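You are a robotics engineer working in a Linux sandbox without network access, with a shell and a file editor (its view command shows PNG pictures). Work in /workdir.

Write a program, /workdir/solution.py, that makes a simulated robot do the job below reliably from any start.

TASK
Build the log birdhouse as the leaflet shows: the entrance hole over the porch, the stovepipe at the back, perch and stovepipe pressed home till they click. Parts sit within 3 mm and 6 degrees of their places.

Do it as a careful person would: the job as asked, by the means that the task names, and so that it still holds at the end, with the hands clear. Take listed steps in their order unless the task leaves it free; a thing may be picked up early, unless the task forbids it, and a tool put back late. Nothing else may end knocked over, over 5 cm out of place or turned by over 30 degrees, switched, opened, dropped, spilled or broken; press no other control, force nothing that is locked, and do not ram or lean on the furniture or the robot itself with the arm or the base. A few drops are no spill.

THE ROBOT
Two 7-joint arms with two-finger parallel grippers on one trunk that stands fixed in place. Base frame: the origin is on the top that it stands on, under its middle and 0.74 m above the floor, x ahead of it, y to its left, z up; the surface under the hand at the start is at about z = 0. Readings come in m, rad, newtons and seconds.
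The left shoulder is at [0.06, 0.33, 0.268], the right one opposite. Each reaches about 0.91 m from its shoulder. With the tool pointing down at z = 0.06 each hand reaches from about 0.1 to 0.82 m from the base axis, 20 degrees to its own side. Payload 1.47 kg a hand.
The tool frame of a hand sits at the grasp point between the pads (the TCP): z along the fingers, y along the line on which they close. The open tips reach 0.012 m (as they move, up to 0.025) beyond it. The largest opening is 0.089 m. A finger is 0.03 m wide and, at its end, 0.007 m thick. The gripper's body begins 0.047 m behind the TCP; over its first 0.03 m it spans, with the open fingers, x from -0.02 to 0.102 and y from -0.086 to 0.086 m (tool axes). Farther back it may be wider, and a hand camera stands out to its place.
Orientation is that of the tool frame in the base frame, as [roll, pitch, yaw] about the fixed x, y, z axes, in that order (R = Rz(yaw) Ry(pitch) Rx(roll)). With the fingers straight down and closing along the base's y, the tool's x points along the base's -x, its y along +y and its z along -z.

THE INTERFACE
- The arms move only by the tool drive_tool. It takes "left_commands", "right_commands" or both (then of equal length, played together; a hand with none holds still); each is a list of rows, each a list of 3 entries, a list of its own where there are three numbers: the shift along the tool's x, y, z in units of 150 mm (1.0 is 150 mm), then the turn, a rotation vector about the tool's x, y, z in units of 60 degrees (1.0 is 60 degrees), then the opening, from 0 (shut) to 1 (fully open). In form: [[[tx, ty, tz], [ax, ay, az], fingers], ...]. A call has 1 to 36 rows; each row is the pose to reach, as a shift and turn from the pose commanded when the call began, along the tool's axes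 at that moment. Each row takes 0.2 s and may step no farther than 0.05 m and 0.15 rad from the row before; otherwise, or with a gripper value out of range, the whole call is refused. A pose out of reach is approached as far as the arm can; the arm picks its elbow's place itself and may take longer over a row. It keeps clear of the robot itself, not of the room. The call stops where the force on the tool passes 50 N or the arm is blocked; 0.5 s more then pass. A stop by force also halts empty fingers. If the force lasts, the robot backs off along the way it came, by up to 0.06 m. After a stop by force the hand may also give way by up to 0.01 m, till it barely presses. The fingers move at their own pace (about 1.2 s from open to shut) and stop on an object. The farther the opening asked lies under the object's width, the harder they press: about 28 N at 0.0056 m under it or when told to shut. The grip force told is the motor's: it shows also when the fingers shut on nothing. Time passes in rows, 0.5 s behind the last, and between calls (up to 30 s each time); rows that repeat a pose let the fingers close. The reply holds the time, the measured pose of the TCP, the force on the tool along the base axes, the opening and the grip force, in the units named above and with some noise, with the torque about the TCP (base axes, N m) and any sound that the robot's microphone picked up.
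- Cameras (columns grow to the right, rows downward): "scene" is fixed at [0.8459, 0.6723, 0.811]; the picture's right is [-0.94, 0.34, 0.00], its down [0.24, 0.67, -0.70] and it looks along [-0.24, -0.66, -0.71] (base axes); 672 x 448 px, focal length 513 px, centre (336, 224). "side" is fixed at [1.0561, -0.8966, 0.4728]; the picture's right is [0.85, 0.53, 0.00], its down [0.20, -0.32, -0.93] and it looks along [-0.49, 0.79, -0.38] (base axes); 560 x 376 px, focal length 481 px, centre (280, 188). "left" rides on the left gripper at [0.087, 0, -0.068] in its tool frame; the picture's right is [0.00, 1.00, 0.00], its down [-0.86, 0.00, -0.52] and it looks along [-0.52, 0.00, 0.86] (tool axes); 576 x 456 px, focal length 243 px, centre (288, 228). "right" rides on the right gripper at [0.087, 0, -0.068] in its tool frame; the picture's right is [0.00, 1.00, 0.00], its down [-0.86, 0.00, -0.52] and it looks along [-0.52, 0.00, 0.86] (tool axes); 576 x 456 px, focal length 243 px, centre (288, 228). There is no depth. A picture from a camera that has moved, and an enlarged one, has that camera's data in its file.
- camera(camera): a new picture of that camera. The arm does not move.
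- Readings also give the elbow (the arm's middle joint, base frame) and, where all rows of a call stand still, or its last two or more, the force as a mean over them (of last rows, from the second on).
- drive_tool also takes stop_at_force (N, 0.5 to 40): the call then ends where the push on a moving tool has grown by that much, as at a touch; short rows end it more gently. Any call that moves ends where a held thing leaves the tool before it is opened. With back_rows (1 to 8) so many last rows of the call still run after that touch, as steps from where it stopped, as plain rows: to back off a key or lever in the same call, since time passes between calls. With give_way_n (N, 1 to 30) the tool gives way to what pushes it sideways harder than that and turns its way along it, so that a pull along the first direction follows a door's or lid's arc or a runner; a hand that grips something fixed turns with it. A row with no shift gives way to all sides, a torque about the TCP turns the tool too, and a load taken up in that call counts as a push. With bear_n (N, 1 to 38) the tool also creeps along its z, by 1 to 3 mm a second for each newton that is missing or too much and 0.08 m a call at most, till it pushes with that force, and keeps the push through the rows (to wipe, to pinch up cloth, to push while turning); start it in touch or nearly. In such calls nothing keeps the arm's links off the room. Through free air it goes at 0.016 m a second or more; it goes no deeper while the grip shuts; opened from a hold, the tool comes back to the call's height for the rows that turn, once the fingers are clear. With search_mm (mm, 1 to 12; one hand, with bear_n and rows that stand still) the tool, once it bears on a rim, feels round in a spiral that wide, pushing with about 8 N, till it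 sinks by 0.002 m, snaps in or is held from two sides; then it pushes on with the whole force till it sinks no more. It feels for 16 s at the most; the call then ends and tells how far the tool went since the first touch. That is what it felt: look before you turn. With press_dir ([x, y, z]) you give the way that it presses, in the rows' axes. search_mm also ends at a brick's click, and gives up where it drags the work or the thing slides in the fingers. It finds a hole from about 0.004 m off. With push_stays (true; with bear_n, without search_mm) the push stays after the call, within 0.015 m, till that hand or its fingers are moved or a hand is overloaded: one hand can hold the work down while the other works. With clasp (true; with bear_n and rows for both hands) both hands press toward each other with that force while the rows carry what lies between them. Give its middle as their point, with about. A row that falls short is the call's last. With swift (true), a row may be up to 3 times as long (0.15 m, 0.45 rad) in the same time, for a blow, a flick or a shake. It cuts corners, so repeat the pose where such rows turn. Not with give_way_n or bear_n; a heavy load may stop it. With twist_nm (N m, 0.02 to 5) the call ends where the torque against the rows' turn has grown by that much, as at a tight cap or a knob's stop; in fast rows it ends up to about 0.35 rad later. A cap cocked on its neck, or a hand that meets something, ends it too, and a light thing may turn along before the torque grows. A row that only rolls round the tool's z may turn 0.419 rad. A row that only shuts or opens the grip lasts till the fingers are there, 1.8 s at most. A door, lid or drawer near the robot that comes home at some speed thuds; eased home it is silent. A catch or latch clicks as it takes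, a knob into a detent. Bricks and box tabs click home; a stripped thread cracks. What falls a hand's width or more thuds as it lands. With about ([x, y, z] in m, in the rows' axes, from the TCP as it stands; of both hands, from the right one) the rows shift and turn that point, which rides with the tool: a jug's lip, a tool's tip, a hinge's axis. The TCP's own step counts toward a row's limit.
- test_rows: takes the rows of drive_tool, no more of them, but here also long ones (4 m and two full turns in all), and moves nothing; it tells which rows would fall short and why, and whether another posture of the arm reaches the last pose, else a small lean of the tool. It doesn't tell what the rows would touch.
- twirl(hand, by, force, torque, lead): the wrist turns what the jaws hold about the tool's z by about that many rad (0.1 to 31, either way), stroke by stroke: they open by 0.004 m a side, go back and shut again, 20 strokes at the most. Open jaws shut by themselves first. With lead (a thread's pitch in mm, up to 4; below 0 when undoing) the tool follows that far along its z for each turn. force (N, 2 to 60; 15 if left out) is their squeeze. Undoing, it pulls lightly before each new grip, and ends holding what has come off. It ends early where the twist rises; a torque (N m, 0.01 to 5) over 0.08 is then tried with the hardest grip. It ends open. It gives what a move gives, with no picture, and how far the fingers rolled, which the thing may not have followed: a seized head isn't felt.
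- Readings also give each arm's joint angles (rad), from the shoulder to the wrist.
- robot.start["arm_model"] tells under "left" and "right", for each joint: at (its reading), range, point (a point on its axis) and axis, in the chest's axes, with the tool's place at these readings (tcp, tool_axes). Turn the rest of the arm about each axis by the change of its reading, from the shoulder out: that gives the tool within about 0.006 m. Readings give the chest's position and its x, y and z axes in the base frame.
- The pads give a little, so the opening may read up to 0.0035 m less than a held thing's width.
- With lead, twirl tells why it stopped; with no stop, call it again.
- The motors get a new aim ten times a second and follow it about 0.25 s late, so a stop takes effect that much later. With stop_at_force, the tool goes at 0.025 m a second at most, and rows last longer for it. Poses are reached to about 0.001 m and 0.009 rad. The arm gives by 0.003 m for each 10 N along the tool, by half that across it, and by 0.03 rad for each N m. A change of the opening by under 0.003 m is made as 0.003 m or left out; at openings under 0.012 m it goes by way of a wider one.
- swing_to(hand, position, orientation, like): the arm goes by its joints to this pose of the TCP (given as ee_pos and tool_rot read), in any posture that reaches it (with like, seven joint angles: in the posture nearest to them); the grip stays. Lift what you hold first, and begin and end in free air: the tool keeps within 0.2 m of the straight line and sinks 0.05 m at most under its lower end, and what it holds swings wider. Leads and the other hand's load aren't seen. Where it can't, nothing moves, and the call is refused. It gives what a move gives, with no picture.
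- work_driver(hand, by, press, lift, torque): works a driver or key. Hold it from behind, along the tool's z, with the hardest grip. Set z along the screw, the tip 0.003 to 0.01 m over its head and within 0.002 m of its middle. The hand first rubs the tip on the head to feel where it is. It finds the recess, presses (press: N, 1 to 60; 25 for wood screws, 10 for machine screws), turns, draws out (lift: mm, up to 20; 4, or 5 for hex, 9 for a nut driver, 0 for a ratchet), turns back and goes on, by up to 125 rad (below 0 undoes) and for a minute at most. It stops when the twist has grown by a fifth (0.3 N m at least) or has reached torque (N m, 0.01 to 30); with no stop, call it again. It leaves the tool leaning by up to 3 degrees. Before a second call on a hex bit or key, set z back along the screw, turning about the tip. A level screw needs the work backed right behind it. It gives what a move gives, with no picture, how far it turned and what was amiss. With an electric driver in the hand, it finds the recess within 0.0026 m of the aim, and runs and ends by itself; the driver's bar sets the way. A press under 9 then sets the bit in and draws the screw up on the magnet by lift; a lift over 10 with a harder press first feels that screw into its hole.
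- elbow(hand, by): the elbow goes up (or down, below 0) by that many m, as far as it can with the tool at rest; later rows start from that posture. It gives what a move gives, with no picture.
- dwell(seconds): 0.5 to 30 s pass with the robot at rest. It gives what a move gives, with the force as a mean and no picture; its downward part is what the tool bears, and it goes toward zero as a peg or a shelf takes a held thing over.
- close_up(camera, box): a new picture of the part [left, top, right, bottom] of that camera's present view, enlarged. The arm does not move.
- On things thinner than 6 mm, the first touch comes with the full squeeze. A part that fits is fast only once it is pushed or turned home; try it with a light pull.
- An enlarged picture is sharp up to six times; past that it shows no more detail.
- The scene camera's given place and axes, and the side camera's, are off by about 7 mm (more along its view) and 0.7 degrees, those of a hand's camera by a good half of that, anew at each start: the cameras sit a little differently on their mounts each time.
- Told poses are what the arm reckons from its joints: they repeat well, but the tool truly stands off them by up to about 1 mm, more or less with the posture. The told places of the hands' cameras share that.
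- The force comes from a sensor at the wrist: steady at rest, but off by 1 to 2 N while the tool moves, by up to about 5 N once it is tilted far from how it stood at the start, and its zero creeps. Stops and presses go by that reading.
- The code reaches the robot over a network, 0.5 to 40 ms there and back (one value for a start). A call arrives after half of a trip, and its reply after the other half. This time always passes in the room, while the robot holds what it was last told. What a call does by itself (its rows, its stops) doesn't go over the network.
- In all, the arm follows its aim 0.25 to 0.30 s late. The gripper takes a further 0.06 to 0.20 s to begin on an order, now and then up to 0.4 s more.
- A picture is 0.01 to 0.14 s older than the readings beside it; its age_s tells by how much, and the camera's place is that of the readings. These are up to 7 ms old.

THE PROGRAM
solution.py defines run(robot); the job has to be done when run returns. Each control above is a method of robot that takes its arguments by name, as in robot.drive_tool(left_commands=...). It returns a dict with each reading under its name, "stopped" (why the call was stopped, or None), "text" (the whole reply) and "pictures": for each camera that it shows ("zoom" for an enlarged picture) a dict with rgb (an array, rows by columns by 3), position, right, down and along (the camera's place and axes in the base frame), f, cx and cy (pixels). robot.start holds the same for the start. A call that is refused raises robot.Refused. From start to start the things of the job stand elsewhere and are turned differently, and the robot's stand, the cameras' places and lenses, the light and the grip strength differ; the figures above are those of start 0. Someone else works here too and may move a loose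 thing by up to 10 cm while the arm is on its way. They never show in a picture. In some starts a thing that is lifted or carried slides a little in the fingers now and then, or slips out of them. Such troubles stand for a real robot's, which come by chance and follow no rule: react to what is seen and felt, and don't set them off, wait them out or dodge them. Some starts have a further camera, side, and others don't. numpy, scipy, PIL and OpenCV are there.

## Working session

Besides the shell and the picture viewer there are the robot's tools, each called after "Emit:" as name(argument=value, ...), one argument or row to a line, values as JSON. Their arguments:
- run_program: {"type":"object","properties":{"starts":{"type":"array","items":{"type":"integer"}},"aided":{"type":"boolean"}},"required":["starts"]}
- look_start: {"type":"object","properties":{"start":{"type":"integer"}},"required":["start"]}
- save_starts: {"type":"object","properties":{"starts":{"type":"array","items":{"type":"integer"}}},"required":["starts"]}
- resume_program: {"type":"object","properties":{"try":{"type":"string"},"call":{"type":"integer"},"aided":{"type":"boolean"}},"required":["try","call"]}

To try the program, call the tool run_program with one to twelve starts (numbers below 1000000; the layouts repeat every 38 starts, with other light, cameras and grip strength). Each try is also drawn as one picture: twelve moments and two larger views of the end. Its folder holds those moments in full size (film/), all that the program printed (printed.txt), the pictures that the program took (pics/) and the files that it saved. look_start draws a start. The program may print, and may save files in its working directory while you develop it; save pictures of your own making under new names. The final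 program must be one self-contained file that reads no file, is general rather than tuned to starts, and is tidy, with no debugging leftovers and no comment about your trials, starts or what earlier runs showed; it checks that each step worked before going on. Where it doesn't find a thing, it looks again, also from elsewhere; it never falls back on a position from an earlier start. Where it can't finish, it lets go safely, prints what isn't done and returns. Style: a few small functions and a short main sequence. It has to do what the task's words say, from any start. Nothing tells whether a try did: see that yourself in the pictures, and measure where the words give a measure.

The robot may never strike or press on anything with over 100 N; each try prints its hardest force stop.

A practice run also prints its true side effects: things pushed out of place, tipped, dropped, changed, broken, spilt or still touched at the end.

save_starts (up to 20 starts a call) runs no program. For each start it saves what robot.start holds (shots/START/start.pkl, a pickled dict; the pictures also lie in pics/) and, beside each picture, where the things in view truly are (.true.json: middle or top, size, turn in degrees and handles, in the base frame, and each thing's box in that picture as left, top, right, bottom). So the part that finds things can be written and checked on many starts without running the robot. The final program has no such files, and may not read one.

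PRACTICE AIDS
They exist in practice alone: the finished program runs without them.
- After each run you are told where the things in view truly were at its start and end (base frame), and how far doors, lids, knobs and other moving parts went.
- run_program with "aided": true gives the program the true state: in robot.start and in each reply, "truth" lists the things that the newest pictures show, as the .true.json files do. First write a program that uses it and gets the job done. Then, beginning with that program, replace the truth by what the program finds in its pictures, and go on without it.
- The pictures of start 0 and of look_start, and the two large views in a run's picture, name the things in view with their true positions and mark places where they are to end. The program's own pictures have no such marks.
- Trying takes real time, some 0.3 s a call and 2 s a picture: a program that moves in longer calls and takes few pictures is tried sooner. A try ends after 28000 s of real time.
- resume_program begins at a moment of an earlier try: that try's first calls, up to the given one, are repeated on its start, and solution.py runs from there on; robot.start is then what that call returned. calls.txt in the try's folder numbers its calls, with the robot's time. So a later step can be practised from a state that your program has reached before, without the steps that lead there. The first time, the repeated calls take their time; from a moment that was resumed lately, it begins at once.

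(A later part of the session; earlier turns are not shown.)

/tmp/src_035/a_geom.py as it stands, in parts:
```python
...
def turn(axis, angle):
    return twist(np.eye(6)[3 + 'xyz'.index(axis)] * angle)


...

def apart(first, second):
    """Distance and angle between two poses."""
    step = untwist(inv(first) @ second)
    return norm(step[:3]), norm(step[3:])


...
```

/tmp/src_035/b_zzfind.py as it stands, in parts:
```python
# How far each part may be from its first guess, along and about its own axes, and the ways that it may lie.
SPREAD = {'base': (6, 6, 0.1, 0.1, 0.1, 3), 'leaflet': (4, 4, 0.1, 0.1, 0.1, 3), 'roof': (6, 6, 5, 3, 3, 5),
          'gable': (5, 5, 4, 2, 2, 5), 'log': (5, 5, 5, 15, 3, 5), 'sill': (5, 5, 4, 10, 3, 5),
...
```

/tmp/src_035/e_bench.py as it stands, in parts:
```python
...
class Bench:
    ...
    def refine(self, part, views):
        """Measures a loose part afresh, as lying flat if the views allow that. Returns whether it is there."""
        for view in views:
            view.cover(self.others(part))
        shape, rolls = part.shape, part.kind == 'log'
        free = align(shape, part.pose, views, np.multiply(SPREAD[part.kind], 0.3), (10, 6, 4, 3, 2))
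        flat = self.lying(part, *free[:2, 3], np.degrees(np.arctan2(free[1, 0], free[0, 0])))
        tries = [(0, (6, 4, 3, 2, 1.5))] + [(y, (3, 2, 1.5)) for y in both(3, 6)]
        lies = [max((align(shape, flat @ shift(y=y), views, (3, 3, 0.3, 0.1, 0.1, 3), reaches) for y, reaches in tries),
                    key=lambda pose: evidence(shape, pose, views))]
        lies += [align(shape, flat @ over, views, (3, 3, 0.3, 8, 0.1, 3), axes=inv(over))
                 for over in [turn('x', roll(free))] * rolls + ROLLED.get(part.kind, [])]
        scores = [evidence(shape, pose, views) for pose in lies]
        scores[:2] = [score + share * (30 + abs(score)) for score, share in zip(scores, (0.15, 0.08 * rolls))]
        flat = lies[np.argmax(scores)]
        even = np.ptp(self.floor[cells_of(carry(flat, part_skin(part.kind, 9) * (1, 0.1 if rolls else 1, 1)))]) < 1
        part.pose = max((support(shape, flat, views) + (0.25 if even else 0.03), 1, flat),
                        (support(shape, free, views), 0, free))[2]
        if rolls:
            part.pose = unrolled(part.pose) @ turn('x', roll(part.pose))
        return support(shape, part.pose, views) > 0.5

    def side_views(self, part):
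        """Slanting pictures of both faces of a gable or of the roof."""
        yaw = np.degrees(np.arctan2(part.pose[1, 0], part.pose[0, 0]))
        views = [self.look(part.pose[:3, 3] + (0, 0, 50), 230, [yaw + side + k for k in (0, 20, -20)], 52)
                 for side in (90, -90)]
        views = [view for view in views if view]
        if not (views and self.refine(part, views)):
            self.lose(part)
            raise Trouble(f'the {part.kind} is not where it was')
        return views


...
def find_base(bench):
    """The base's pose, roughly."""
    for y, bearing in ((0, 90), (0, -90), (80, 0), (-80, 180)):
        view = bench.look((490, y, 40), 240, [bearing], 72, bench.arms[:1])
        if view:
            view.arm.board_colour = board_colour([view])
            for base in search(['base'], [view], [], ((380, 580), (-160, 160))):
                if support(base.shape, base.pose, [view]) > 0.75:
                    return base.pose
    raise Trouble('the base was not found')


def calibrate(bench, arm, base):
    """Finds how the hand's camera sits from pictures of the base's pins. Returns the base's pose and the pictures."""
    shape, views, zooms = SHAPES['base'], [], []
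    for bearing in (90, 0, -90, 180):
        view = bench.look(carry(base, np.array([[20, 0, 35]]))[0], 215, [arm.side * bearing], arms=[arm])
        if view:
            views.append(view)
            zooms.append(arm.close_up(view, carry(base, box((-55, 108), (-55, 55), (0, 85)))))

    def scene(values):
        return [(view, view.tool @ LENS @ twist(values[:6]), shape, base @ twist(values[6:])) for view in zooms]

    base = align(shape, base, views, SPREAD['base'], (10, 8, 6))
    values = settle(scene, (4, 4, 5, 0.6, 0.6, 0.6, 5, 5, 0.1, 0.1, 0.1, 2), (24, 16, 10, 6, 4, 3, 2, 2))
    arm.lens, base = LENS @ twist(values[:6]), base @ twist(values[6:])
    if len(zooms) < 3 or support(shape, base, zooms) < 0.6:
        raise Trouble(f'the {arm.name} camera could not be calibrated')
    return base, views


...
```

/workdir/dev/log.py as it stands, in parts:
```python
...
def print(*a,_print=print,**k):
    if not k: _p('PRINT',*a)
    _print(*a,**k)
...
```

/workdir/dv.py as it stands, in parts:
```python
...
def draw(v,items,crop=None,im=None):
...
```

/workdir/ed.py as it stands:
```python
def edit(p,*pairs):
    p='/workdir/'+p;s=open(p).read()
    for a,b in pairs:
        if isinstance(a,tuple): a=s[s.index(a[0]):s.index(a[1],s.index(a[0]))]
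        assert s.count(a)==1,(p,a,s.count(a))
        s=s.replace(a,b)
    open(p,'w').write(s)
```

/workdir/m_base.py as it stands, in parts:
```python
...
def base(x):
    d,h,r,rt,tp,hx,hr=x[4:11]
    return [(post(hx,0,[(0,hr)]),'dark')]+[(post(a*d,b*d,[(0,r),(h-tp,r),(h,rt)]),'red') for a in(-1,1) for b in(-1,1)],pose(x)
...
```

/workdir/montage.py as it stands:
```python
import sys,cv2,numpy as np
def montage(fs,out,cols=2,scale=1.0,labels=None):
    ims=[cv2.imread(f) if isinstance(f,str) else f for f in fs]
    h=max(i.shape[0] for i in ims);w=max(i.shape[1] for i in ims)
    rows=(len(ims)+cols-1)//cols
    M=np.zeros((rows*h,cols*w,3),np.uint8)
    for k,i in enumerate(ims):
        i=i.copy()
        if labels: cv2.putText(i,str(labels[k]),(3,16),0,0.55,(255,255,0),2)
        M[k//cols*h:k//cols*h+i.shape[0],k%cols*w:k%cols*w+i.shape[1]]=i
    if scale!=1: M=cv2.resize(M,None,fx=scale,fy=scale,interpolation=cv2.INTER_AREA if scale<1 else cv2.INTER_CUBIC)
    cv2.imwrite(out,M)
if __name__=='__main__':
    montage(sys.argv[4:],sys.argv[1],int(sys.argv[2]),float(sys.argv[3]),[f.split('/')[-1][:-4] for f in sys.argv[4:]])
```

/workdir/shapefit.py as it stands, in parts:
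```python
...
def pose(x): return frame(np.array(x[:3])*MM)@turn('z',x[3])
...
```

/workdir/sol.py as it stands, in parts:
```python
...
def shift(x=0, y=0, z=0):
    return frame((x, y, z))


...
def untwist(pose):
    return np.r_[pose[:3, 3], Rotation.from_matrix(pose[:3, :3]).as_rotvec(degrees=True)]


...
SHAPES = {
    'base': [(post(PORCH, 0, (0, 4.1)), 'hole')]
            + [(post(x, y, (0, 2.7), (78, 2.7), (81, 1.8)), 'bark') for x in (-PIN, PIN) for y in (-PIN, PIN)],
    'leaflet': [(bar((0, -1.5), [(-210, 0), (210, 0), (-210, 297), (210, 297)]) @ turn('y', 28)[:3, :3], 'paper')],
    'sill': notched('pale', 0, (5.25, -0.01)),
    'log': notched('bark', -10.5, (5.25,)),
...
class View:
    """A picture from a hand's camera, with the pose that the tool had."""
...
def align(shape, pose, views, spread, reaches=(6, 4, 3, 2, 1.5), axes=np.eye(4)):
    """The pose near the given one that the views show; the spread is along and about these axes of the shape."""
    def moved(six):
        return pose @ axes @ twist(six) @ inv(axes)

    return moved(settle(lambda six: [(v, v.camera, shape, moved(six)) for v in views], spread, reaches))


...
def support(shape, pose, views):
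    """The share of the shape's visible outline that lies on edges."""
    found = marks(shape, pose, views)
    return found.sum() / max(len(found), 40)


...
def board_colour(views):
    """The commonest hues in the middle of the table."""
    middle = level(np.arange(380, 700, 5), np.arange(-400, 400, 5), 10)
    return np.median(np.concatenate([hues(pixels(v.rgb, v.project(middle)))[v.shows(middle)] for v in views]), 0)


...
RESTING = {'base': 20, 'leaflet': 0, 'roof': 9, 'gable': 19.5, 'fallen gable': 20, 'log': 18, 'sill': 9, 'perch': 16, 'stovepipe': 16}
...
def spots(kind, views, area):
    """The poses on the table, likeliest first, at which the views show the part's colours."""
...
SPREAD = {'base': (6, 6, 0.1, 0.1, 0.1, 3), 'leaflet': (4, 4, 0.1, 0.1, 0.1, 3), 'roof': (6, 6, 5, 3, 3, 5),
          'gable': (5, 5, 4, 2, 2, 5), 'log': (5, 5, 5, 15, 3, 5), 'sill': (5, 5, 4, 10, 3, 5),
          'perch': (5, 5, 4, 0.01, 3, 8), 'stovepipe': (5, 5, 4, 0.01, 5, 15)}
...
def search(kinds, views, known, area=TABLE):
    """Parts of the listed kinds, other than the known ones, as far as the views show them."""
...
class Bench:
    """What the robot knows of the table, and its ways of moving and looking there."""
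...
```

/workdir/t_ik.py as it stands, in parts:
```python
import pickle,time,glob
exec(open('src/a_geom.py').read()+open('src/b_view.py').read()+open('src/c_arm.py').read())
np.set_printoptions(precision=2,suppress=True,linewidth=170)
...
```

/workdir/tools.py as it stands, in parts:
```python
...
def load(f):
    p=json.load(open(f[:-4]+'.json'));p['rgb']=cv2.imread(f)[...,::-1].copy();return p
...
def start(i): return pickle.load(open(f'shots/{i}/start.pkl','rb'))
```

```bash
cd /workdir; cat src/f_build.py; cat dev/log.py
```

```text
# ---------------------------------------------------------------- choosing the next move

def havens(bench, part, count, shunning=()):
    """For each way round, the roomiest few places on the board to set the part down: pairs of cost and pose."""
    taken = (relief(bench.others(part)) > 0) | (np.abs(bench.floor - bench.base.pose[2, 3] + 11) > 1)
    room = cv2.distanceTransform(np.uint8(~taken), cv2.DIST_L2, 3)
    places, found = level(np.arange(390, 680, 10), np.arange(-420, 421, 10), 0).reshape(-1, 3), []
    for yaw in range(0, 360, 30):
        around = room[cells_of(places[:, None] + carry(turn('z', yaw), part_skin(part.kind, 9)))].min(1)
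        cost = (3 * ramp(around, 40, 8) + ramp(places[:, 0], 560, 680) + 1e3 * (around < 8)
                + norm(places[:, :2] - part.pose[:2, 3], axis=1) / 300)
        for spot in shunning:
            cost += 6 * ramp(norm(places[:, :2] - spot[:2, 3], axis=1), 200, 100)
        for _ in range(count):
            best = cost.argmin()
            if cost[best] < 1e3:
                found.append((cost[best], bench.lying(part, *places[best, :2], yaw)))
            cost += 1e3 * (norm(places - places[best], axis=1) < 70)
    return sorted(found, key=lambda haven: haven[0])


def set_downs(kind, places):
    """The poses in which a hand may leave a part at these places; a log may be left rolled."""
    rolls = (0, 30, -30, 55, -55) if kind == 'log' else (0,)
    return [(cost + abs(angle) / 8 + drop / 2, shift(z=drop) @ pose @ turn('x', angle))
            for cost, pose in places for angle in rolls for drop in (0, 4)]


def detour(bench, part, goals, direct):
    """The best move, if any, to a place from which the part's goal is easier to reach than by the direct move."""
    clutter, places, limit = bench.clutter(part), [], direct.cost - 2.5 if direct else 14
    if not can_grip(bench.arms, part, clutter):
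        return None
    for cost, pose in havens(bench, part, 3):
        onward = cheapest(bench.arms, Part(part.kind, pose), goals, clutter, min([limit] + [c + 2 - cost for c, _ in places]))
        if onward:
            places.append((cost + onward.cost, pose))
    places.sort(key=lambda place: place[0])
    for first in range(0, len(places), 4):
        move = cheapest(bench.arms, part, set_downs(part.kind, places[first:first + 4]), clutter,
                        direct.cost + places[0][0] if direct else 45)
        if move or direct:
            return move
    return None


def clear_way(bench, part, seat):
    """A move, if any, that takes away a loose part which keeps the hand from this one or from its seat."""
    stuck = not can_grip(bench.arms, part, bench.clutter(part))
    spot = part.pose if stuck else seat
    near = sorted((norm(carry(other.pose, part_skin(other.kind, 9)) - spot[:3, 3], axis=1).min(), index, other)
                  for index, other in enumerate(bench.loose()) if other is not part)
    near = [other for distance, _, other in near if distance < 110]
    if stuck and not can_grip(bench.arms, part, bench.clutter(part, *near)):
        return None
    for other in sorted(near, key=lambda other: stuck and not can_grip(bench.arms, part, bench.clutter(part, other))):
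        places = havens(bench, other, 1, (part.pose, seat))[:6]
        move = places and cheapest(bench.arms, other, set_downs(other.kind, places), bench.clutter(other))
        if move:
            return move
    return None


def next_move(bench, parts, seat):
    """A move that seats one of the parts, or else one that prepares for that; None if no grasp serves."""
    parts = sorted(parts, key=lambda part: norm(part.pose[:2, 3] - seat[:2, 3]))
    goals, move = seats(parts[0].kind, seat), None
    if parts[0].overturned:
        return turn_over(bench.arms, parts[0], bench.clutter(parts[0])) or clear_way(bench, parts[0], seat)
    for part in parts:
        move = cheapest(bench.arms, part, goals, bench.clutter(part), move.cost if move else 30) or move
        if move and move.cost < 3.5:
            break
    if move:
        move.seat = seat
    for part in parts:
        if not move or (move.seat is seat and move.part is part and move.cost > 7 + 3 * (part.kind in PLUGS)):
            move = detour(bench, part, goals, move) or move
    for part in parts:
        move = move or clear_way(bench, part, seat)
    return move


# ---------------------------------------------------------------- handling parts

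def confirm(bench, move):
    """Makes sure that the part is still where the move was planned for, and corrects for small errors."""
    part, before = move.part, move.part.pose
    if not bench.refine(part, [move.arm.picture()]):
        bench.lose(part)
        bench.failed.append(move.origin @ move.grasp)
    distance, angle = apart(move.origin, part.pose)
    if bench.lost or distance > 4 or angle > 8:
        raise Trouble(f'the {part.kind} is not where it was')
    if part.kind == 'log':
        move.grasp = turn('x', roll(before) - roll(part.pose)) @ move.grasp


def fetch(bench, move):
    """Grips the part and lifts it a little. A sill is widest at the bottom, so the fingertips feel for the board."""
    arm, part = move.arm, move.part
    bench.travel(arm, part.pose @ move.grasp @ shift(z=-BACK), opening=move.opening)
    for _ in range(2):
        confirm(bench, move)
        tool = part.pose @ move.grasp
        if apart(arm.aim, tool @ shift(z=-BACK))[0] < 1.5:
            break
        arm.slide(tool @ shift(z=-BACK), rest=2)
    deeper, bench.handling = 3 * (part.kind == 'sill'), move
    if arm.feel(tool @ shift(z=-4), 6) > 1 or arm.feel(tool @ shift(z=deeper), 4, 1) > 2 + deeper:
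        raise Trouble(f'the fingers met something beside the {part.kind}')
    arm.grip(0)
    check_grip(move)
    arm.move(arm.rows(shift(z=12) @ tool, 4), rest=2)
    measure_grasp(move)


def gripping(move):
    return move.arm.opening == 0 and -7 < move.arm.gap - move.grip.width < 2.5


def check_grip(move):
    if not gripping(move):
        raise Trouble(f'the {move.part.kind} is not in the fingers')


SLIPS = [np.zeros(6)] + [np.eye(6)[k] * size * sign for k, size in ((0, 4), (0, 9), (2, 4), (4, 5), (4, 12))
                         for sign in (1, -1)]


def measure_grasp(move):
    """Sees how the part sits in the fingers."""
    check_grip(move)
    arm, shape = move.arm, move.part.shape
    view = arm.picture()
    pose = view.tool @ inv(move.grasp)
    grasp = inv(move.grip.axes) @ move.grasp
    axes = move.grip.axes @ shift((grasp @ shift(z=18))[0, 3]) @ turn('x', roll(grasp))
    spread = np.array([3, 0.4, 2, 6 if move.part.kind in ('log', 'sill') else 0.3, 3, 0.3])
    kept = align(shape, pose, [view], spread * (0.3, 1, 0.3, 1, 0.3, 1), (3, 2, 1.5), axes)
    slipped = max((align(shape, pose @ axes @ twist(slip) @ inv(axes), [view], spread, reaches, axes)
                   for slip in SLIPS for reaches in ((12, 8, 5, 3, 2), (5, 3, 2))),
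                  key=lambda pose: evidence(shape, pose, [view]))
    move.part.pose = slipped if evidence(shape, slipped, [view]) > evidence(shape, kept, [view]) + 7 else kept
    seen = marks(shape, move.part.pose, [view])
    if len(seen) > 40 and seen.mean() < 0.4:
        raise Trouble(f'the {move.part.kind} sits oddly in the fingers')
    move.grasp = inv(move.part.pose) @ view.tool


def hold_over(bench, move, height):
    """Brings the part to this height over its goal, checking how it sits in the fingers."""
    arm, pose, width = move.arm, shift(z=height) @ move.goal, move.grip.width
    if norm(arm.aim[:2, 3] - (pose @ move.grasp)[:2, 3]) > 15 or apart(arm.aim, pose @ move.grasp)[1] > 5:
        bench.travel(arm, pose @ move.grasp, move)
    else:
        arm.slide(pose @ move.grasp, rest=2)
    for _ in range(4):
        measure_grasp(move)
        if np.isinf(bench.clutter(move.part).cost(arm, (shift(z=6) @ move.goal @ move.grasp)[None], width, width + 2)[0]):
            raise Trouble(f'the {move.part.kind} has slipped too far in the fingers')
        distance, angle = apart(move.part.pose, pose)
        arm.slide(pose @ move.grasp, rest=2)
        if distance < 2.5 and angle < 2:
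            break


def lower(move):
    """Lowers the part till it rests. Returns how high over its goal that is."""
    tool = move.goal @ move.grasp
    if move.arm.feel(shift(z=7) @ tool, 8) < 2:
        move.arm.feel(shift(z=-2.5) @ tool, 4, 1)
    return clearance(move)


def clearance(move):
    return move.arm.tool[2, 3] - (move.goal @ move.grasp)[2, 3]


def let_go(bench, move):
    arm, bench.handling = move.arm, None
    arm.grip(max(arm.gap, move.grip.width) + 6)
    arm.drive(arm.rows(arm.aim @ shift(z=-BACK)) + [arm.aim @ shift(z=-BACK)] * 2)


def set_down(bench, move):
    """Sets the part down on the board, or the roof on the gables."""
    hold_over(bench, move, 20)
    if lower(move) > 6:
        raise Trouble(f'the {move.part.kind} met something on its way down')
    let_go(bench, move)
    move.part.pose = move.goal


def aim_at_board(bench, move, places):
    """Makes the handiest of these places, or of a few roomy ones, the goal for a part that is already held."""
    places = places + set_downs(move.part.kind, havens(bench, move.part, 2))
    tools = np.array([pose @ move.grasp for _, pose in places])
    costs = bench.clutter(move.part).cost(move.arm, tools, move.grip.width, move.grip.width + 6)
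    move.goal = places[np.argmin(costs + [cost for cost, _ in places])][1]


def pass_on(bench, giving):
    """Passes the part to the other hand. Returns that hand's move, which ends on the board."""
    taking, taker = giving.sequel, giving.sequel.arm
    hold_over(bench, giving, 0)
    tool, bench.working = giving.goal @ taking.grasp, taker
    bench.travel(taker, tool @ shift(z=-2 * BACK), opening=taking.opening)
    taker.slide(tool @ shift(z=-2 * BACK))
    taker.slide(tool @ shift(z=-BACK), rest=2)
    if taker.feel(tool, 5) < 1.5:
        taker.grip(0)
    leaving, staying = (giving, taking) if gripping(taking) else (taking, giving)
    let_go(bench, leaving)
    leaving.arm.slide(leaving.arm.aim @ shift(z=-BACK))
    bench.working, bench.handling = leaving.arm, staying
    bench.park()
    bench.working = staying.arm
    measure_grasp(taking)
    aim_at_board(bench, taking, [])
    return taking


ALONG = [(0, 0), (2, 0), (-2, 0), (0, 1.6), (0, -1.6), (4, 0), (-4, 0)]
AROUND = [(0, 0)] + [(r * np.cos(a), r * np.sin(a)) for r, step in ((1.5, 6), (3, 3)) for a in CIRCLE[::step]]


def thread(bench, move):
    """Lowers a sill, log or gable over its two pins."""
    mouth = bench.base.pose[2, 3] + 81 + (0 if move.part.kind == 'sill' else 10.5) - move.goal[2, 3]
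    for nudge in ALONG:
        hold_over(bench, move, mouth + 7)
        move.arm.slide(move.goal @ shift(*nudge, mouth + 5) @ move.grasp)
        if move.arm.feel(move.goal @ shift(*nudge, mouth - 8) @ move.grasp, 3.5, 1.5) < 4:
            break
    else:
        raise Trouble(f'the {move.part.kind} did not go over the pins')
    move.goal = move.goal @ shift(*nudge)
    lower(move)
    slack = 2.3 if move.part.kind == 'gable' else 1.3
    for radius in (1.2, 1.8, 2.4, 1.5, 2.1):
        if clearance(move) > slack:
            move.arm.jiggle(radius)
    if clearance(move) > slack + 0.8:
        raise Trouble(f'the {move.part.kind} did not go all the way down')
    let_go(bench, move)


def plug(bench, move):
    """Starts the perch in its hole, or the stovepipe on its peg."""
    hold_over(bench, move, 14)
    move.arm.clicked, slack = False, move.goal[2, 3] - move.seat[2, 3]
    for nudge in AROUND:
        move.arm.slide(shift(*nudge, 13 - slack) @ move.goal @ move.grasp, rest=1)
        check_grip(move)
        if move.arm.feel(shift(*nudge, 0) @ move.goal @ move.grasp, 6, 1) + slack < 4.5:
            return let_go(bench, move)
    raise Trouble(f'the {move.part.kind} did not find its place')


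def press_home(bench, part):
    """Feels with the fingertips whether the perch or the stovepipe stands, and presses on it till it clicks."""
    arm, top = bench.working, carry(part.pose, part_skin(part.kind, 9))[:, 2].max() + fingertip(0)
    tools = np.array([shift(*part.pose[:2, 3], top) @ turn('z', yaw) @ DOWN for yaw in range(0, 360, 30)])
    tool = tools[bench.clutter(part).cost(arm, tools, 2, 4).argmin()]
    bench.travel(arm, shift(z=20) @ tool, opening=0)
    arm.slide(shift(z=12) @ tool, rest=2)
    standing = arm.feel(shift(z=-4) @ tool, 4, 1) > 0
    for force in (10, 15, 20, 26, 32, 38):
        if standing and not arm.clicked:
            arm.press(force)
    arm.slide(shift(z=BACK) @ tool, rest=2)
    if not standing:
        bench.lose(part)
        raise Trouble(f'the {part.kind} is not in its place')
    if not arm.clicked:
        raise Trouble(f'the {part.kind} did not click')


def back_out(bench):
    """Ends a move that went wrong. A part that is still in the fingers is set down on the board."""
    move = bench.handling
    if move:
        held = gripping(move)
        if held:
            aim_at_board(bench, move, [(4, move.origin)])
            bench.travel(move.arm, shift(z=20) @ move.goal @ move.grasp, move)
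            lower(move)
        move.part.pose = move.arm.aim @ inv(move.grasp)
        bench.failed.append(move.origin @ move.grasp)
        if not (held and clearance(move) < 2):
            bench.lose(move.part)
        let_go(bench, move)


# ---------------------------------------------------------------- the job

def candidates(bench, name):
    """The loose parts that may go in next. Gables are told apart by the hole, the roof's ends by the peg."""
    kind = name.split()[-1]
    parts = [part for part in bench.loose() if part.kind == kind]
    overturned = [part for part in parts if part.overturned]
    if name == 'entrance gable' and not overturned:
        changes = [entrance(gable, bench.side_views(gable)) for gable in parts]
        parts = [gable for gable, change in zip(parts, changes) if change == max(changes) > 0.15]
    if kind == 'roof' and parts:
        parts[0].pose = fit('roof', parts[0].pose, bench.side_views(parts[0]))
    if not parts:
        raise Trouble(f'the {name} was not found')
    return overturned or parts


def advance(bench, name, seat):
    """Makes one move toward putting the named part in. Returns the part once it is in."""
    kind = name.split()[-1]
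    if bench.lost or (kind in bench.missing() and (kind != 'log' or all(part.kind != kind for part in bench.loose()))):
        bench.find_missing()
    move = next_move(bench, candidates(bench, name), seat)
    if not move:
        raise Trouble(f'the fingers cannot get at the {name}')
    fetch(bench, move)
    if move.seat is None:
        return set_down(bench, pass_on(bench, move) if move.sequel else move)
    {'roof': set_down, 'perch': plug, 'stovepipe': plug}.get(kind, thread)(bench, move)
    move.part.pose, move.part.placed = seat, True
    return move.part


def check_seat(bench, part):
    """Looks whether the part is in its place, first from where the hand is."""
    views = [bench.working.picture()]
    for bearing in (None, 0, 90):
        if bearing is not None:
            views.append(bench.look(part.pose[:3, 3] + (0, 0, 25), 230, [bearing + k for k in (20, -20, 160, 200)], 58))
        views = [view for view in views if view]
        for view in views:
            view.cover(bench.others(part))
        pose = align(part.shape, part.pose, views, (1.5, 1.5, 1.5, 1.5, 1.5, 1.5))
        distance, angle = apart(pose, part.pose)
        if support(part.shape, pose, views) > 0.6 and distance < 3 and angle < 5:
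            part.pose = pose if part.kind == 'roof' else part.pose
            return
    part.pose, part.placed = pose, False
    if support(part.shape, pose, views) < 0.6:
        bench.lose(part)
    raise Trouble(f'the {part.kind} is not in its place')


def install(bench, name, seat):
    """Puts the named part in, in as many moves and attempts as it takes."""
    part, troubles = None, Counter()
    for _ in range(16):
        try:
            back_out(bench)
            part = part if part and part.placed else advance(bench, name, bench.bed(name).pose @ seat)
            if part:
                return (press_home if part.kind in PLUGS else check_seat)(bench, part)
        except (Trouble, bench.refusal) as trouble:
            print(f'{name}: {trouble}')
            troubles[str(trouble)] += 1
            if troubles[str(trouble)] > 4:
                break
    raise Trouble(f'the {name} could not be put in')


def withdraw(bench):
    """Sets down what a hand still holds, and takes the hands clear."""
    for step in (back_out, Bench.park):
        try:
            step(bench)
        except (Trouble, bench.refusal) as trouble:
            print(trouble)


def run(robot):
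    bench, steps = Bench(robot), list(STEPS)
    try:
        get_to_know(bench)
        while steps:
            install(bench, *steps[0])
            steps.pop(0)
    except (Trouble, robot.Refused) as trouble:
        print(f'Stopped: {trouble}. Not put in: {", ".join(name for name, _ in steps)}.')
    withdraw(bench)
import os,time,traceback,pickle
np.set_printoptions(precision=1,suppress=True,linewidth=170)
_S={'n':0,'clock':0,'calls':0,'t0':time.time()}
_F=open('log.txt','w')
def _p(*a): print('%4d %4.0fs'%(_S['calls'],_S['clock']),*a,flush=True,file=_F)
def _draw(v,items,tag):
    im=v.rgb[...,::-1].astype(np.uint8).copy()
    for sh,T in items:
        for a in outline(v,sh,T):
            for p in a[2]: cv2.circle(im,tuple(np.round(p*16).astype(int).tolist()),9,(255,255,0),-1,cv2.LINE_AA,4)
    cv2.imwrite('d%04d_%s.jpg'%(_S['calls'],tag),im)
class _Rec:
    def __init__(s,robot): s.r=robot;s.start=robot.start;s.Refused=robot.Refused
    def __getattr__(s,k):
        def f(**kw):
            _S['calls']+=1
            try: r=getattr(s.r,k)(**kw)
            except s.Refused as e: _p('   stop: REFUSED',k,str(e)[:90]);raise
            _S['clock']=r.get('clock',_S['clock'])
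            for key in r:
                if 'leant' in key: _p('   !!',key,r['left_joint angles' if 'left' in key else 'right_joint angles']);_S['leant']=_S.get('leant',0)+1
                if 'heard' in key: _p('   !!',key,r[key])
            if k in('swing_to','drive_tool') and 'bench' in _S and _S['bench'].working:
                a=_S['bench'].working;q=np.array(r[a.name+'_joint angles']);rm=a.room(a.chain(q[None])[2])[0]
                if rm<1.08: _p('   room %.2f'%rm,q.tolist())
                if k=='swing_to' and np.abs(q-kw['like']).max()>.5: _p('   unlike',q.tolist(),np.round(kw['like'],2).tolist())
            if r.get('stopped') and 'as much as was asked' not in r['stopped']: _p('   stop:',r['stopped'][11:75])
            if k=='drive_tool' and 'out of reach' in r['text']: _p('   text:',' | '.join(l for l in r['text'].split('\n') if not l.startswith(('left_','right_','chest','clock')))[:500])
            return r
        return f
def _wrap(owner,name,after):
    get=(lambda:owner[name]) if isinstance(owner,dict) else (lambda:getattr(owner,name))
    f=get()
    def g(*a,**k):
        pre=after(None,None,*a,**k)
        try: r=f(*a,**k)
        except Trouble as e:
            after(pre or (),e,*a,**k);raise
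        after(pre or (),r,*a,**k);return r
    owner.__setitem__(name,g) if isinstance(owner,dict) else setattr(owner,name,g)
def _pic(pre,r,arm):
    if pre is not None: _S['view']=r;_S.setdefault('views',[]).append((_S['calls'],arm.name,r.told,r.gap))
def _refine(pre,r,b,part,views):
    if pre is None: return (part.pose,)
    if _S.get('quiet'): return
    _p(' refine',part.kind,r,'sup %.2f'%support(part.shape,part.pose,views),untwist(inv(pre[0])@part.pose),'z %.1f roll %.0f'%(part.pose[2,3],roll(part.pose)));_draw(views[-1],[(part.shape,part.pose)],'refine')
def _mg(pre,r,move,*a):
    if pre is None: return (move.grasp,)
    if move.seat is not None and r is None and norm(move.part.pose[:2,3]-move.goal[:2,3])<6:
        B=_S['bench'].bed(move.part.kind);v=_S['view'];v.cover([p for p in _S['bench'].parts if p.placed and p is not B]+[move.part])
        T=align(B.shape,B.pose,[v],(1.5,1.5,.1,.1,.1,.5),(4,3,2));_p('  bed',(T-B.pose)[:2,3],len(marks(B.shape,T,[v])),'%.2f'%support(B.shape,T,[v]));v.cover([])
    v=_S['view'];_p(' inhand',r,'gap %.1f'%move.arm.gap,'sup %.2f'%support(move.part.shape,move.part.pose,[v]),'slip',untwist(pre[0]@inv(move.grasp)),'vs goal',move.goal is not None and untwist(inv(move.goal)@move.part.pose));_draw(v,[(move.part.shape,move.part.pose)],'hand')
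def _feel(pre,r,arm,goal,*a,**k):
    if pre is not None: _p(' feel',a,'short %.1f'%r if not isinstance(r,Trouble) else r,arm.tool[:3,3]-goal[:3,3],'F',arm.force)
def _fetch(pre,r,b,m):
    if pre is None:
        T=m.part.pose@m.grasp;U=m.goal@m.grasp
        _p('FETCH' if m.seat is not None else 'DETOUR'+('-PASS' if m.sequel else ''),m.part.kind,m.arm.name,'w%.0f'%m.grip.width,'cost %.1f'%m.cost,'at',m.part.pose[:3,3],'to',m.goal[:3,3],'tilt %.0f/%.0f'%(np.degrees(np.arccos(np.clip(-T[2,2],-1,1))),np.degrees(np.arccos(np.clip(-U[2,2],-1,1)))),'G',m.grasp[:3,3],'open',m.opening,'real %.0f'%(time.time()-_S['t0']))
    else: _p(' fetched',r,'gap %.1f'%m.arm.gap,'q3 %.2f'%m.arm.joints[2])
def _lose(pre,r,b,part):
    if pre is None: _p('LOSE',part.kind,part.pose[:3,3]);'view' in _S and _draw(_S['view'],[(part.shape,part.pose)],'lose')
def _fm(pre,r,b,*a):
    _S['quiet']=pre is None
    if pre is not None: _p('FOUND; missing',b.missing(),[(p.kind[:2],*p.pose[:3,3].round().astype(int).tolist(),round(roll(p.pose))) for p in b.parts if p not in pre])
    else: return list(b.parts)
def _rim(pre,r,g,views):
    if pre is not None: _p(' rim %.2f'%r,g.pose[:2,3])
def _install(pre,r,b,*a):
    if pre is None:
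        _S['bench']=b
        pickle.dump(dict(base=b.base.pose,fixed=[(p.kind,p.pose) for p in b.fixed],parts=[(p.kind,p.pose,p.placed) for p in b.parts],working=b.working and b.working.name,
            arms={x.name:(x.lens,x.offset,x.board_colour,x.aim,x.opening,x.gap) for x in b.arms},views=_S['views']),open('state%04d.pkl'%_S['calls'],'wb'))
        _p('STEP',a[0]);_S['views']=_S['views'][-40:]
def _cs(pre,r,b,part):
    if pre is None: return (part.pose,)
    v=_S['view']
    r=align(part.shape,part.pose,[v],(1.5,)*6)
    _p(' seat',untwist(inv(pre[0])@r),'sup %.2f'%support(part.shape,r,[v]));_draw(v,[(part.shape,r)],'seat')
def print(*a,_print=print,**k):
    if not k: _p('PRINT',*a)
    _print(*a,**k)
def _sl(pre,r,arm,goal,*a,**k):
    if pre is not None and TRACK: _p('  slide',arm.tool[:3,3]-goal[:3,3],untwist(arm.tool@inv(goal))[3:])
def _pr(pre,r,arm,*a,**k):
    if pre is not None: _p(' press',a,r,arm.tool[:3,3],arm.force)
TRACK=0
_wrap(Arm,'slide',_sl);_wrap(Arm,'press',_pr);_wrap(Arm,'jiggle',_pr)
_G=globals();_wrap(_G,'check_seat',_cs)
_wrap(Arm,'picture',_pic);_wrap(Bench,'refine',_refine);_wrap(_G,'measure_grasp',_mg);_wrap(Arm,'feel',_feel);_wrap(_G,'fetch',_fetch);_wrap(Bench,'lose',_lose);_wrap(Bench,'find_missing',_fm);_wrap(_G,'entrance',_rim);_wrap(_G,'install',_install)
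_run=run
def run(robot):
    try: _run(_Rec(robot))
    except Exception: traceback.print_exc(file=_F);print(traceback.format_exc()[-100:])
    print('END real %.0f'%(time.time()-_S['t0']),'leant',_S.get('leant',0))
```

```bash
cd /workdir; cat dv.py; cat runs/035_start5/log.txt; ls runs/035_start5/pics; cat runs/035_start5/calls.txt
```

```text
import pickle,glob,time,json,sys
from montage import montage
exec(open('/workdir/sol.py').read())
np.set_printoptions(precision=2,suppress=True,linewidth=170)
def data(i):
    f=sorted(glob.glob(f'/workdir/runs/*_start{i}/views.pkl'))[0]
    yb,out=pickle.load(open(f,'rb'))
    class Rb: start=pickle.load(open(f'/workdir/shots/{i}/start.pkl','rb'))
    arms={n:Arm(Rb,n) for n in('left','right')};V={}
    for n,tag,gap,pic,tool in out:
        arms[n].gap=gap;v=View(pic,arms[n]);v.read=tool;V.setdefault((n,tag),[]).append(v)
    return yb,arms,V
def truth(i):
    d=json.load(open(f'/workdir/shots/{i}/pics/000_scene.true.json'));return d['things'] if isinstance(d,dict) else d
def bgr(v): return v.rgb[...,::-1].astype(np.uint8).copy()
def draw(v,items,crop=None,im=None):
    im=bgr(v) if im is None else im
    P=[a[2] for sh,T in items for a in outline(v,sh,T)]
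    if not P: return im if not crop else cv2.resize(im,(crop,crop))
    P=np.concatenate(P)
    if crop:
        c=(P.max(0)+P.min(0))/2;k=min(6,crop/((P.max(0)-P.min(0)).max()+30))
        im=cv2.warpAffine(im,np.array([[k,0,crop/2-k*c[0]],[0,k,crop/2-k*c[1]]]),(crop,crop),flags=cv2.INTER_CUBIC);P=(P-c)*k+crop/2
    for p in P: cv2.circle(im,tuple(np.round(p*16).astype(int).tolist()),10,(255,255,0),-1,cv2.LINE_AA,4)
    return im
STARTS=(0,2,3,4,7,8,9,11,15,16,18)
def calibrated(i):
    yb,arms,V=data(i);base=None
    for n,a in arms.items():
        a.board_colour=board_colour(V[n,'survey'])
        B=align(SHAPES['base'],shift(465,yb,20),V[n,'calib'][:1],(6,6,.1,.1,.1,3),(8,6,4,3,2))
        def scene(p): return [(v,v.tool@a.lens@twist(p[:6]),SHAPES['base'],B@twist(p[6:])) for v in V[n,'calibz']]
        p=settle(scene,[4,4,5,.6,.6,.6,5,5,.1,.1,.1,2],(24,16,10,6,4,3,2,2))
        a.lens=a.lens@twist(p[:6]);B=B@twist(p[6:])
        if base is None: base=B
        a.offset=base[:3,3]-B[:3,3]
    for vs in V.values():
        for v in vs: v.cover([])
    return base,arms,V
def tpose(t):
    return np.array(t['centre'])*1000,t['yaw'],t['tilt']
def load_state(f,i):
    s=pickle.load(open(f,'rb'))
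    class Rb: start=pickle.load(open(f'/workdir/shots/{i%38}/start.pkl','rb'));Refused=KeyError
    b=Bench(Rb);b.fixed=[Part(k,p) for k,p in s['fixed']];b.base=b.fixed[0];b.floor=ground(b.base)
    for k,p,pl in s['parts']:
        q=Part(k,p);q.placed=pl;b.parts.append(q)
    for a in b.arms:
        a.leaflet_top=carry(b.fixed[1].pose,b.fixed[1].shape[0][0][2:4]);a.lens,a.offset,a.board_colour=s['arms'][a.name][:3]
    return b

def run_views(run,b):
    """call number -> View, for the pictures up to the last state file"""
    s=pickle.load(open(sorted(glob.glob(run+'/state*.pkl'))[-1],'rb'));out={};A={a.name:a for a in b.arms}
    for f in glob.glob(run+'/pics/*_left.json')+glob.glob(run+'/pics/*_right.json'):
        d=json.load(open(f));n=f.split('_')[-1][:-5];d['rgb']=np.zeros((456,576,3),np.uint8)
        t=View(d,A[n]).told
        for c,nm,told,gap in s['views']:
            if nm==n and c not in out and np.abs(told-t).max()<1e-3:
                d['rgb']=cv2.imread(f[:-5]+'.png')[...,::-1];A[n].gap=gap;out[c]=View(d,A[n]);break
    return out
def pic_view(run,b,call,gap=25):
    """the View taken at this call (numbered as in log.txt of a whole run)"""
    cs=[int(l.split()[0]) for l in open(run+'/calls.txt') if l.split()[-1] in('camera','close_up')]
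    fs=sorted((f for f in glob.glob(run+'/pics/*.json') if not f.split('/')[-1].startswith('000')),key=lambda f:int(f.split('/')[-1].split('_')[0]))
    f=fs[len(fs)-len(cs)+cs.index(call)];d=json.load(open(f));d['rgb']=cv2.imread(f[:-5]+'.png')[...,::-1]
    a=b.arms[f.endswith('right.json')];a.gap=gap;return View(d,a)
def last_state(run): return load_state(sorted(glob.glob(run+'/state*'))[-1],int(run.split('start')[-1]))
  17   40s PRINT Stopped: the base was not found. Not put in: perch, sill, sill, log, log, log, log, log, log, log, log, log, log, log, log, entrance gable, plain gable, roof, stovepipe.
  20   50s PRINT END real 37 leant 0
000_left.json
000_left.png
000_right.json
000_right.png
000_scene.json
000_scene.png
000_side.json
000_side.png
011_left.json
011_left.png
015_left.json
015_left.png
019_left.json
019_left.png
023_left.json
023_left.png
1 5.8 s swing_to
2 6.7 s drive_tool
3 12.4 s swing_to
4 13.3 s drive_tool
5 15.6 s swing_to
6 17.0 s swing_to
7 18.8 s drive_tool
8 18.8 s camera
9 25.6 s swing_to
10 26.6 s drive_tool
11 26.7 s camera
12 31.4 s swing_to
13 32.4 s drive_tool
14 32.4 s camera
15 39.0 s swing_to
16 39.9 s drive_tool
17 40.0 s camera
18 45.7 s swing_to
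19 48.8 s swing_to
20 49.8 s drive_tool
```

```bash
cd /workdir; python3 -c "
import cv2,numpy as np
ims=[cv2.imread(f'runs/035_start5/pics/{n:03d}_left.png') for n in (11,15,19,23)]
cv2.imwrite('v/b5.png',np.vstack([np.hstack(ims[:2]),np.hstack(ims[2:])]))"
```

```text
(no output)
```

View /workdir/v/b5.png

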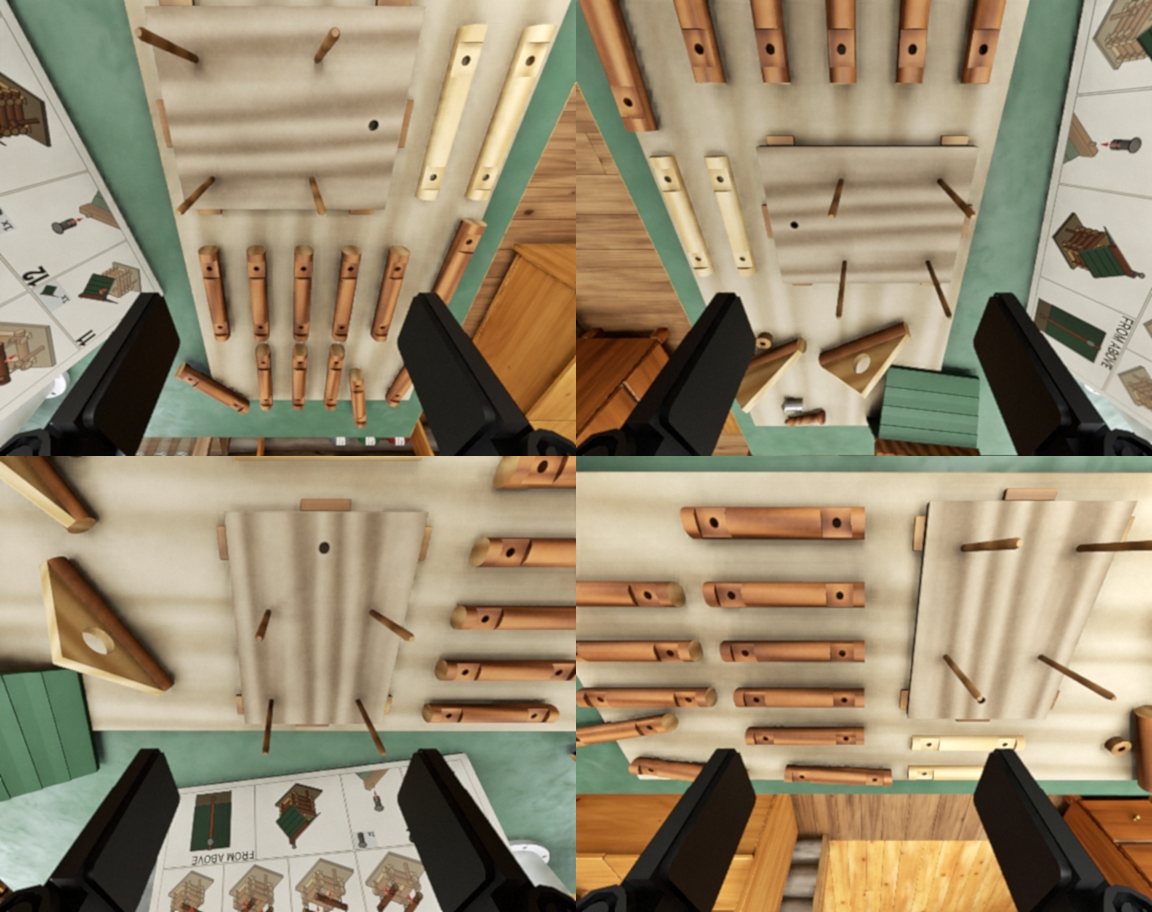

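```bash
cd /workdir; cat > t_b.py <<'E'
from dv import *
run=sys.argv[1];i=int(run.split('start')[-1])
class Rb: start=pickle.load(open(f'/workdir/shots/{i%38}/start.pkl','rb'));Refused=KeyError
b=Bench(Rb);a=b.arms[0]
ims=[]
for f in sorted(glob.glob(run+'/pics/0*_left.json'))[1:5]:
    d=json.load(open(f));d['rgb']=cv2.imread(f[:-5]+'.png')[...,::-1];a.gap=88.7;v=View(d,a)
    a.board_colour=board_colour([v])
    sp=spots('base',[v],((380,580),(-160,160)))
    print(f,[(round(s,2),*untwist(p)[[0,1,5]].round()) for s,p in sp[:4]])
    for p in search(['base'],[v],[],((380,580),(-160,160))):
        print('   found',untwist(p.pose),support(p.shape,p.pose,[v]))
    T=align(SHAPES['base'],shift(465,50,20),[v],SPREAD['base'])
    print('   from truth',untwist(T),support(SHAPES['base'],T,[v]))
    ims.append(draw(v,[(SHAPES['base'],T)]))
cv2.imwrite('v/b5.png',np.vstack([np.hstack(ims[:2]),np.hstack(ims[2:])]))
E
python3 t_b.py runs/035_start5
```

```text
runs/035_start5/pics/011_left.json [(np.float64(0.69), np.float64(560.0), np.float64(-42.0), np.float64(84.0)), (np.float64(0.6), np.float64(470.0), np.float64(58.0), np.float64(0.0)), (np.float64(0.59), np.float64(504.0), np.float64(-18.0), np.float64(48.0)), (np.float64(0.59), np.float64(452.0), np.float64(20.0), np.float64(116.0))]
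   found [464.69  57.83  20.     0.01  -0.    -0.08] 0.6518040238036996
   from truth [466.21  51.51  20.     0.    -0.    -0.11] 0.32576829822051645
runs/035_start5/pics/015_left.json [(np.float64(0.75), np.float64(558.0), np.float64(-50.0), np.float64(84.0)), (np.float64(0.7), np.float64(464.0), np.float64(146.0), np.float64(156.0)), (np.float64(0.67), np.float64(468.0), np.float64(50.0), np.float64(0.0)), (np.float64(0.65), np.float64(578.0), np.float64(142.0), np.float64(8.0))]
   found [463.86  42.56  20.     0.    -0.     0.  ] 0.6972121572843543
   from truth [465.    46.91  20.     0.    -0.     0.69] 0.4064850622588502
runs/035_start5/pics/019_left.json [(np.float64(0.8), np.float64(472.0), np.float64(48.0), np.float64(0.0)), (np.float64(0.77), np.float64(570.0), np.float64(-52.0), np.float64(88.0)), (np.float64(0.68), np.float64(536.0), np.float64(-46.0), np.float64(68.0)), (np.float64(0.64), np.float64(506.0), np.float64(-28.0), np.float64(48.0))]
   found [471.97  49.68  20.    -0.    -0.    -0.27] 0.7041284127959183
   from truth [471.83  49.81  20.    -0.    -0.    -0.08] 0.6890468939717086
runs/035_start5/pics/023_left.json [(np.float64(0.66), np.float64(474.0), np.float64(40.0), np.float64(132.0)), (np.float64(0.64), np.float64(554.0), np.float64(84.0), np.float64(20.0)), (np.float64(0.61), np.float64(462.0), np.float64(-42.0), np.float64(124.0)), (np.float64(0.61), np.float64(430.0), np.float64(-56.0), np.float64(104.0))]
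   from truth [461.86  48.9   20.    -0.     0.     0.08] 0.3607889036089182
```

```bash
cd /workdir; cat ed.py; python3 - <<'E'
from ed import edit
edit('src/b_zzfind.py',("SPREAD = {'base': (6, 6, 0.1, 0.1, 0.1, 3),","SPREAD = {'base': (6, 6, 4, 0.7, 0.7, 3),"))
edit('src/e_bench.py',
("""                if support(base.shape, base.pose, [view]) > 0.75:
                    return base.pose
""","""                if support(base.shape, base.pose, [view]) > 0.7:
                    return shift(*base.pose[:2, 3], RESTING['base']) @ turn('z', heading(base.pose))
"""),
("base = align(shape, base, views, SPREAD['base'], (10, 8, 6))","base = align(shape, base, views, (6, 6, 0.1, 0.1, 0.1, 3), (14, 10, 8, 6))"),
("np.degrees(np.arctan2(free[1, 0], free[0, 0]))","heading(free)"),
("        yaw = np.degrees(np.arctan2(part.pose[1, 0], part.pose[0, 0]))\n","        yaw = heading(part.pose)\n"))
edit('src/a_geom.py',("def apart(first, second):","def heading(pose):\n    return np.degrees(np.arctan2(pose[1, 0], pose[0, 0]))\n\n\ndef apart(first, second):"))
E
python3 build.py log; sed -i 's/cv2.imwrite.*//' t_b.py; python3 t_b.py runs/035_start5 | grep -v np.float; ls runs | tail -40
```

```text
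def edit(p,*pairs):
    p='/workdir/'+p;s=open(p).read()
    for a,b in pairs:
        if isinstance(a,tuple): a=s[s.index(a[0]):s.index(a[1],s.index(a[0]))]
        assert s.count(a)==1,(p,a,s.count(a))
        s=s.replace(a,b)
    open(p,'w').write(s)
   found [464.71  58.04  22.25   0.27  -0.04  -0.06] 0.6925748876243267
   from truth [466.24  51.58  20.3    0.08  -0.08  -0.09] 0.3408056268154985
   found [463.88  42.58  21.89   0.01  -0.03  -0.01] 0.7164900819770992
   from truth [465.33  48.22  20.9   -0.09   0.     0.73] 0.4975897718583588
   found [472.13  49.5   21.48  -0.15  -0.22  -0.33] 0.7300451953904094
   from truth [472.03  49.62  21.87  -0.12  -0.18  -0.2 ] 0.7279367009613001
   from truth [461.72  48.86  20.7   -0.01   0.15   0.07] 0.35859400924566565
013_start9
014_start15
015_start15
015_start2
016_start15
017_start15
017_start2
018_start15
018_start2
019_start15
019_start2
019_start4
019_start9
020_start15
021_start4
022_start15
022_start2
022_start3
022_start4
023_start3
024_start15
025_start15
026_start15
027_start15
028_start15
029_start15
030_start15
031_start15
032_start15
033_start15
034_start0
034_start16
034_start18
034_start9
035_start1
035_start11
035_start12
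035_start5
035_start7
035_start8
```

```bash
cd /workdir; cat runs/035_start12/log.txt | cut -c1-220 | head -40; python3 -c "
import cv2,numpy as np
a=cv2.imread('runs/035_start12/d0076_lose.jpg');b=cv2.imread('runs/035_start12/d0074_refine.jpg')
cv2.imwrite('v/b5.png',np.hstack([cv2.resize(x[100:400,140:440],(750,750),interpolation=cv2.INTER_CUBIC) for x in (b,a)]))"
```

```text
  68   82s FOUND; missing [] [('lo', 562, -319, 19, 0), ('lo', 454, -318, 19, 0), ('lo', 508, -318, 19, 0), ('lo', 370, -299, 18, -1), ('lo', 615, -319, 20, 0), ('lo', 399, -147, 20, 0), ('lo', 453, -147, 20, 0), ('lo', 
  68   82s STEP perch
  68   82s FETCH perch left w14 cost 3.9 at [671.4 398.9  16. ] to [564.2  50.3  20. ] tilt 32/55 G [49.   0.  20.9] open 24 real 185
  74  119s  refine perch True sup 1.00 [-0.4  0.8 -0.2 -0.   0.  -1.1] z 15.8 roll 0
  76  121s  refine perch False sup 0.00 [ 0.  0.  0. -0.  0. -0.] z 15.8 roll 0
  76  121s LOSE perch [671.6 398.1  15.8]
  76  121s  fetched the perch is not where it was gap 24.0 q3 -0.62
  76  121s PRINT perch: the perch is not where it was
  81  126s FOUND; missing [] [('pe', 671, 398, 16, 0)]
  81  126s FETCH perch left w14 cost 6.9 at [670.9 398.2  15.8] to [564.2  50.3  20. ] tilt 32/55 G [49.   0.  20.9] open 24 real 209
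  85  132s  refine perch True sup 0.90 [-0.   0.4 -0.  -0.  -0.  -0.1] z 15.8 roll 0
  87  134s  refine perch False sup 0.00 [ 0.  0.  0. -0.  0. -0.] z 15.8 roll 0
  87  134s LOSE perch [670.8 397.9  15.8]
  87  134s  fetched the perch is not where it was gap 24.0 q3 -0.66
  87  134s PRINT perch: the perch is not where it was
  92  139s FOUND; missing [] [('pe', 671, 398, 16, 0)]
  92  139s FETCH perch left w14 cost 7.1 at [670.8 398.1  15.8] to [564.2  50.3  20. ] tilt 42/45 G [45.   0.  22.5] open 24 real 221
  96  146s  refine perch True sup 0.80 [-0.5 -0.3  0.   0.  -0.   0.2] z 15.8 roll -0
  98  148s  refine perch False sup 0.00 [ 0. -0.  0.  0.  0.  0.] z 15.8 roll 0
  98  148s LOSE perch [671.4 398.3  15.8]
  98  148s  fetched the perch is not where it was gap 24.0 q3 -0.73
  98  148s PRINT perch: the perch is not where it was
 103  153s FOUND; missing [] [('pe', 671, 398, 16, 0)]
 103  153s FETCH perch left w14 cost 8.2 at [670.9 398.4  15.8] to [564.2  50.3  24. ] tilt 34/55 G [57.  -4.1 23. ] open 24 real 233
 107  160s  refine perch True sup 0.93 [-0.3  0.2  0.   0.  -0.  -0. ] z 15.8 roll 0
 109  162s  refine perch False sup 0.00 [ 0.  0.  0. -0.  0. -0.] z 15.8 roll 0
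 109  162s LOSE perch [671.2 398.1  15.8]
 109  162s  fetched the perch is not where it was gap 24.0 q3 -0.74
 109  162s PRINT perch: the perch is not where it was
 114  167s FOUND; missing [] [('pe', 671, 398, 16, 0)]
 114  167s FETCH perch left w14 cost 9.9 at [670.8 398.3  15.8] to [564.2  50.3  20. ] tilt 32/55 G [49.   0.  20.9] open 24 real 248
 118  175s  refine perch True sup 0.90 [-0.2  0.1  0.  -0.  -0.  -0.1] z 15.8 roll 0
 120  176s  refine perch False sup 0.00 [ 0.  0.  0. -0.  0. -0.] z 15.8 roll 0
 120  176s LOSE perch [671.  398.1  15.8]
 120  176s  fetched the perch is not where it was gap 24.0 q3 -0.65
 120  176s PRINT perch: the perch is not where it was
 120  176s PRINT Stopped: the perch could not be put in. Not put in: perch, sill, sill, log, log, log, log, log, log, log, log, log, log, log, log, entrance gable, plain gable, roof, stovepipe.
 124  182s PRINT END real 257 leant 0
```

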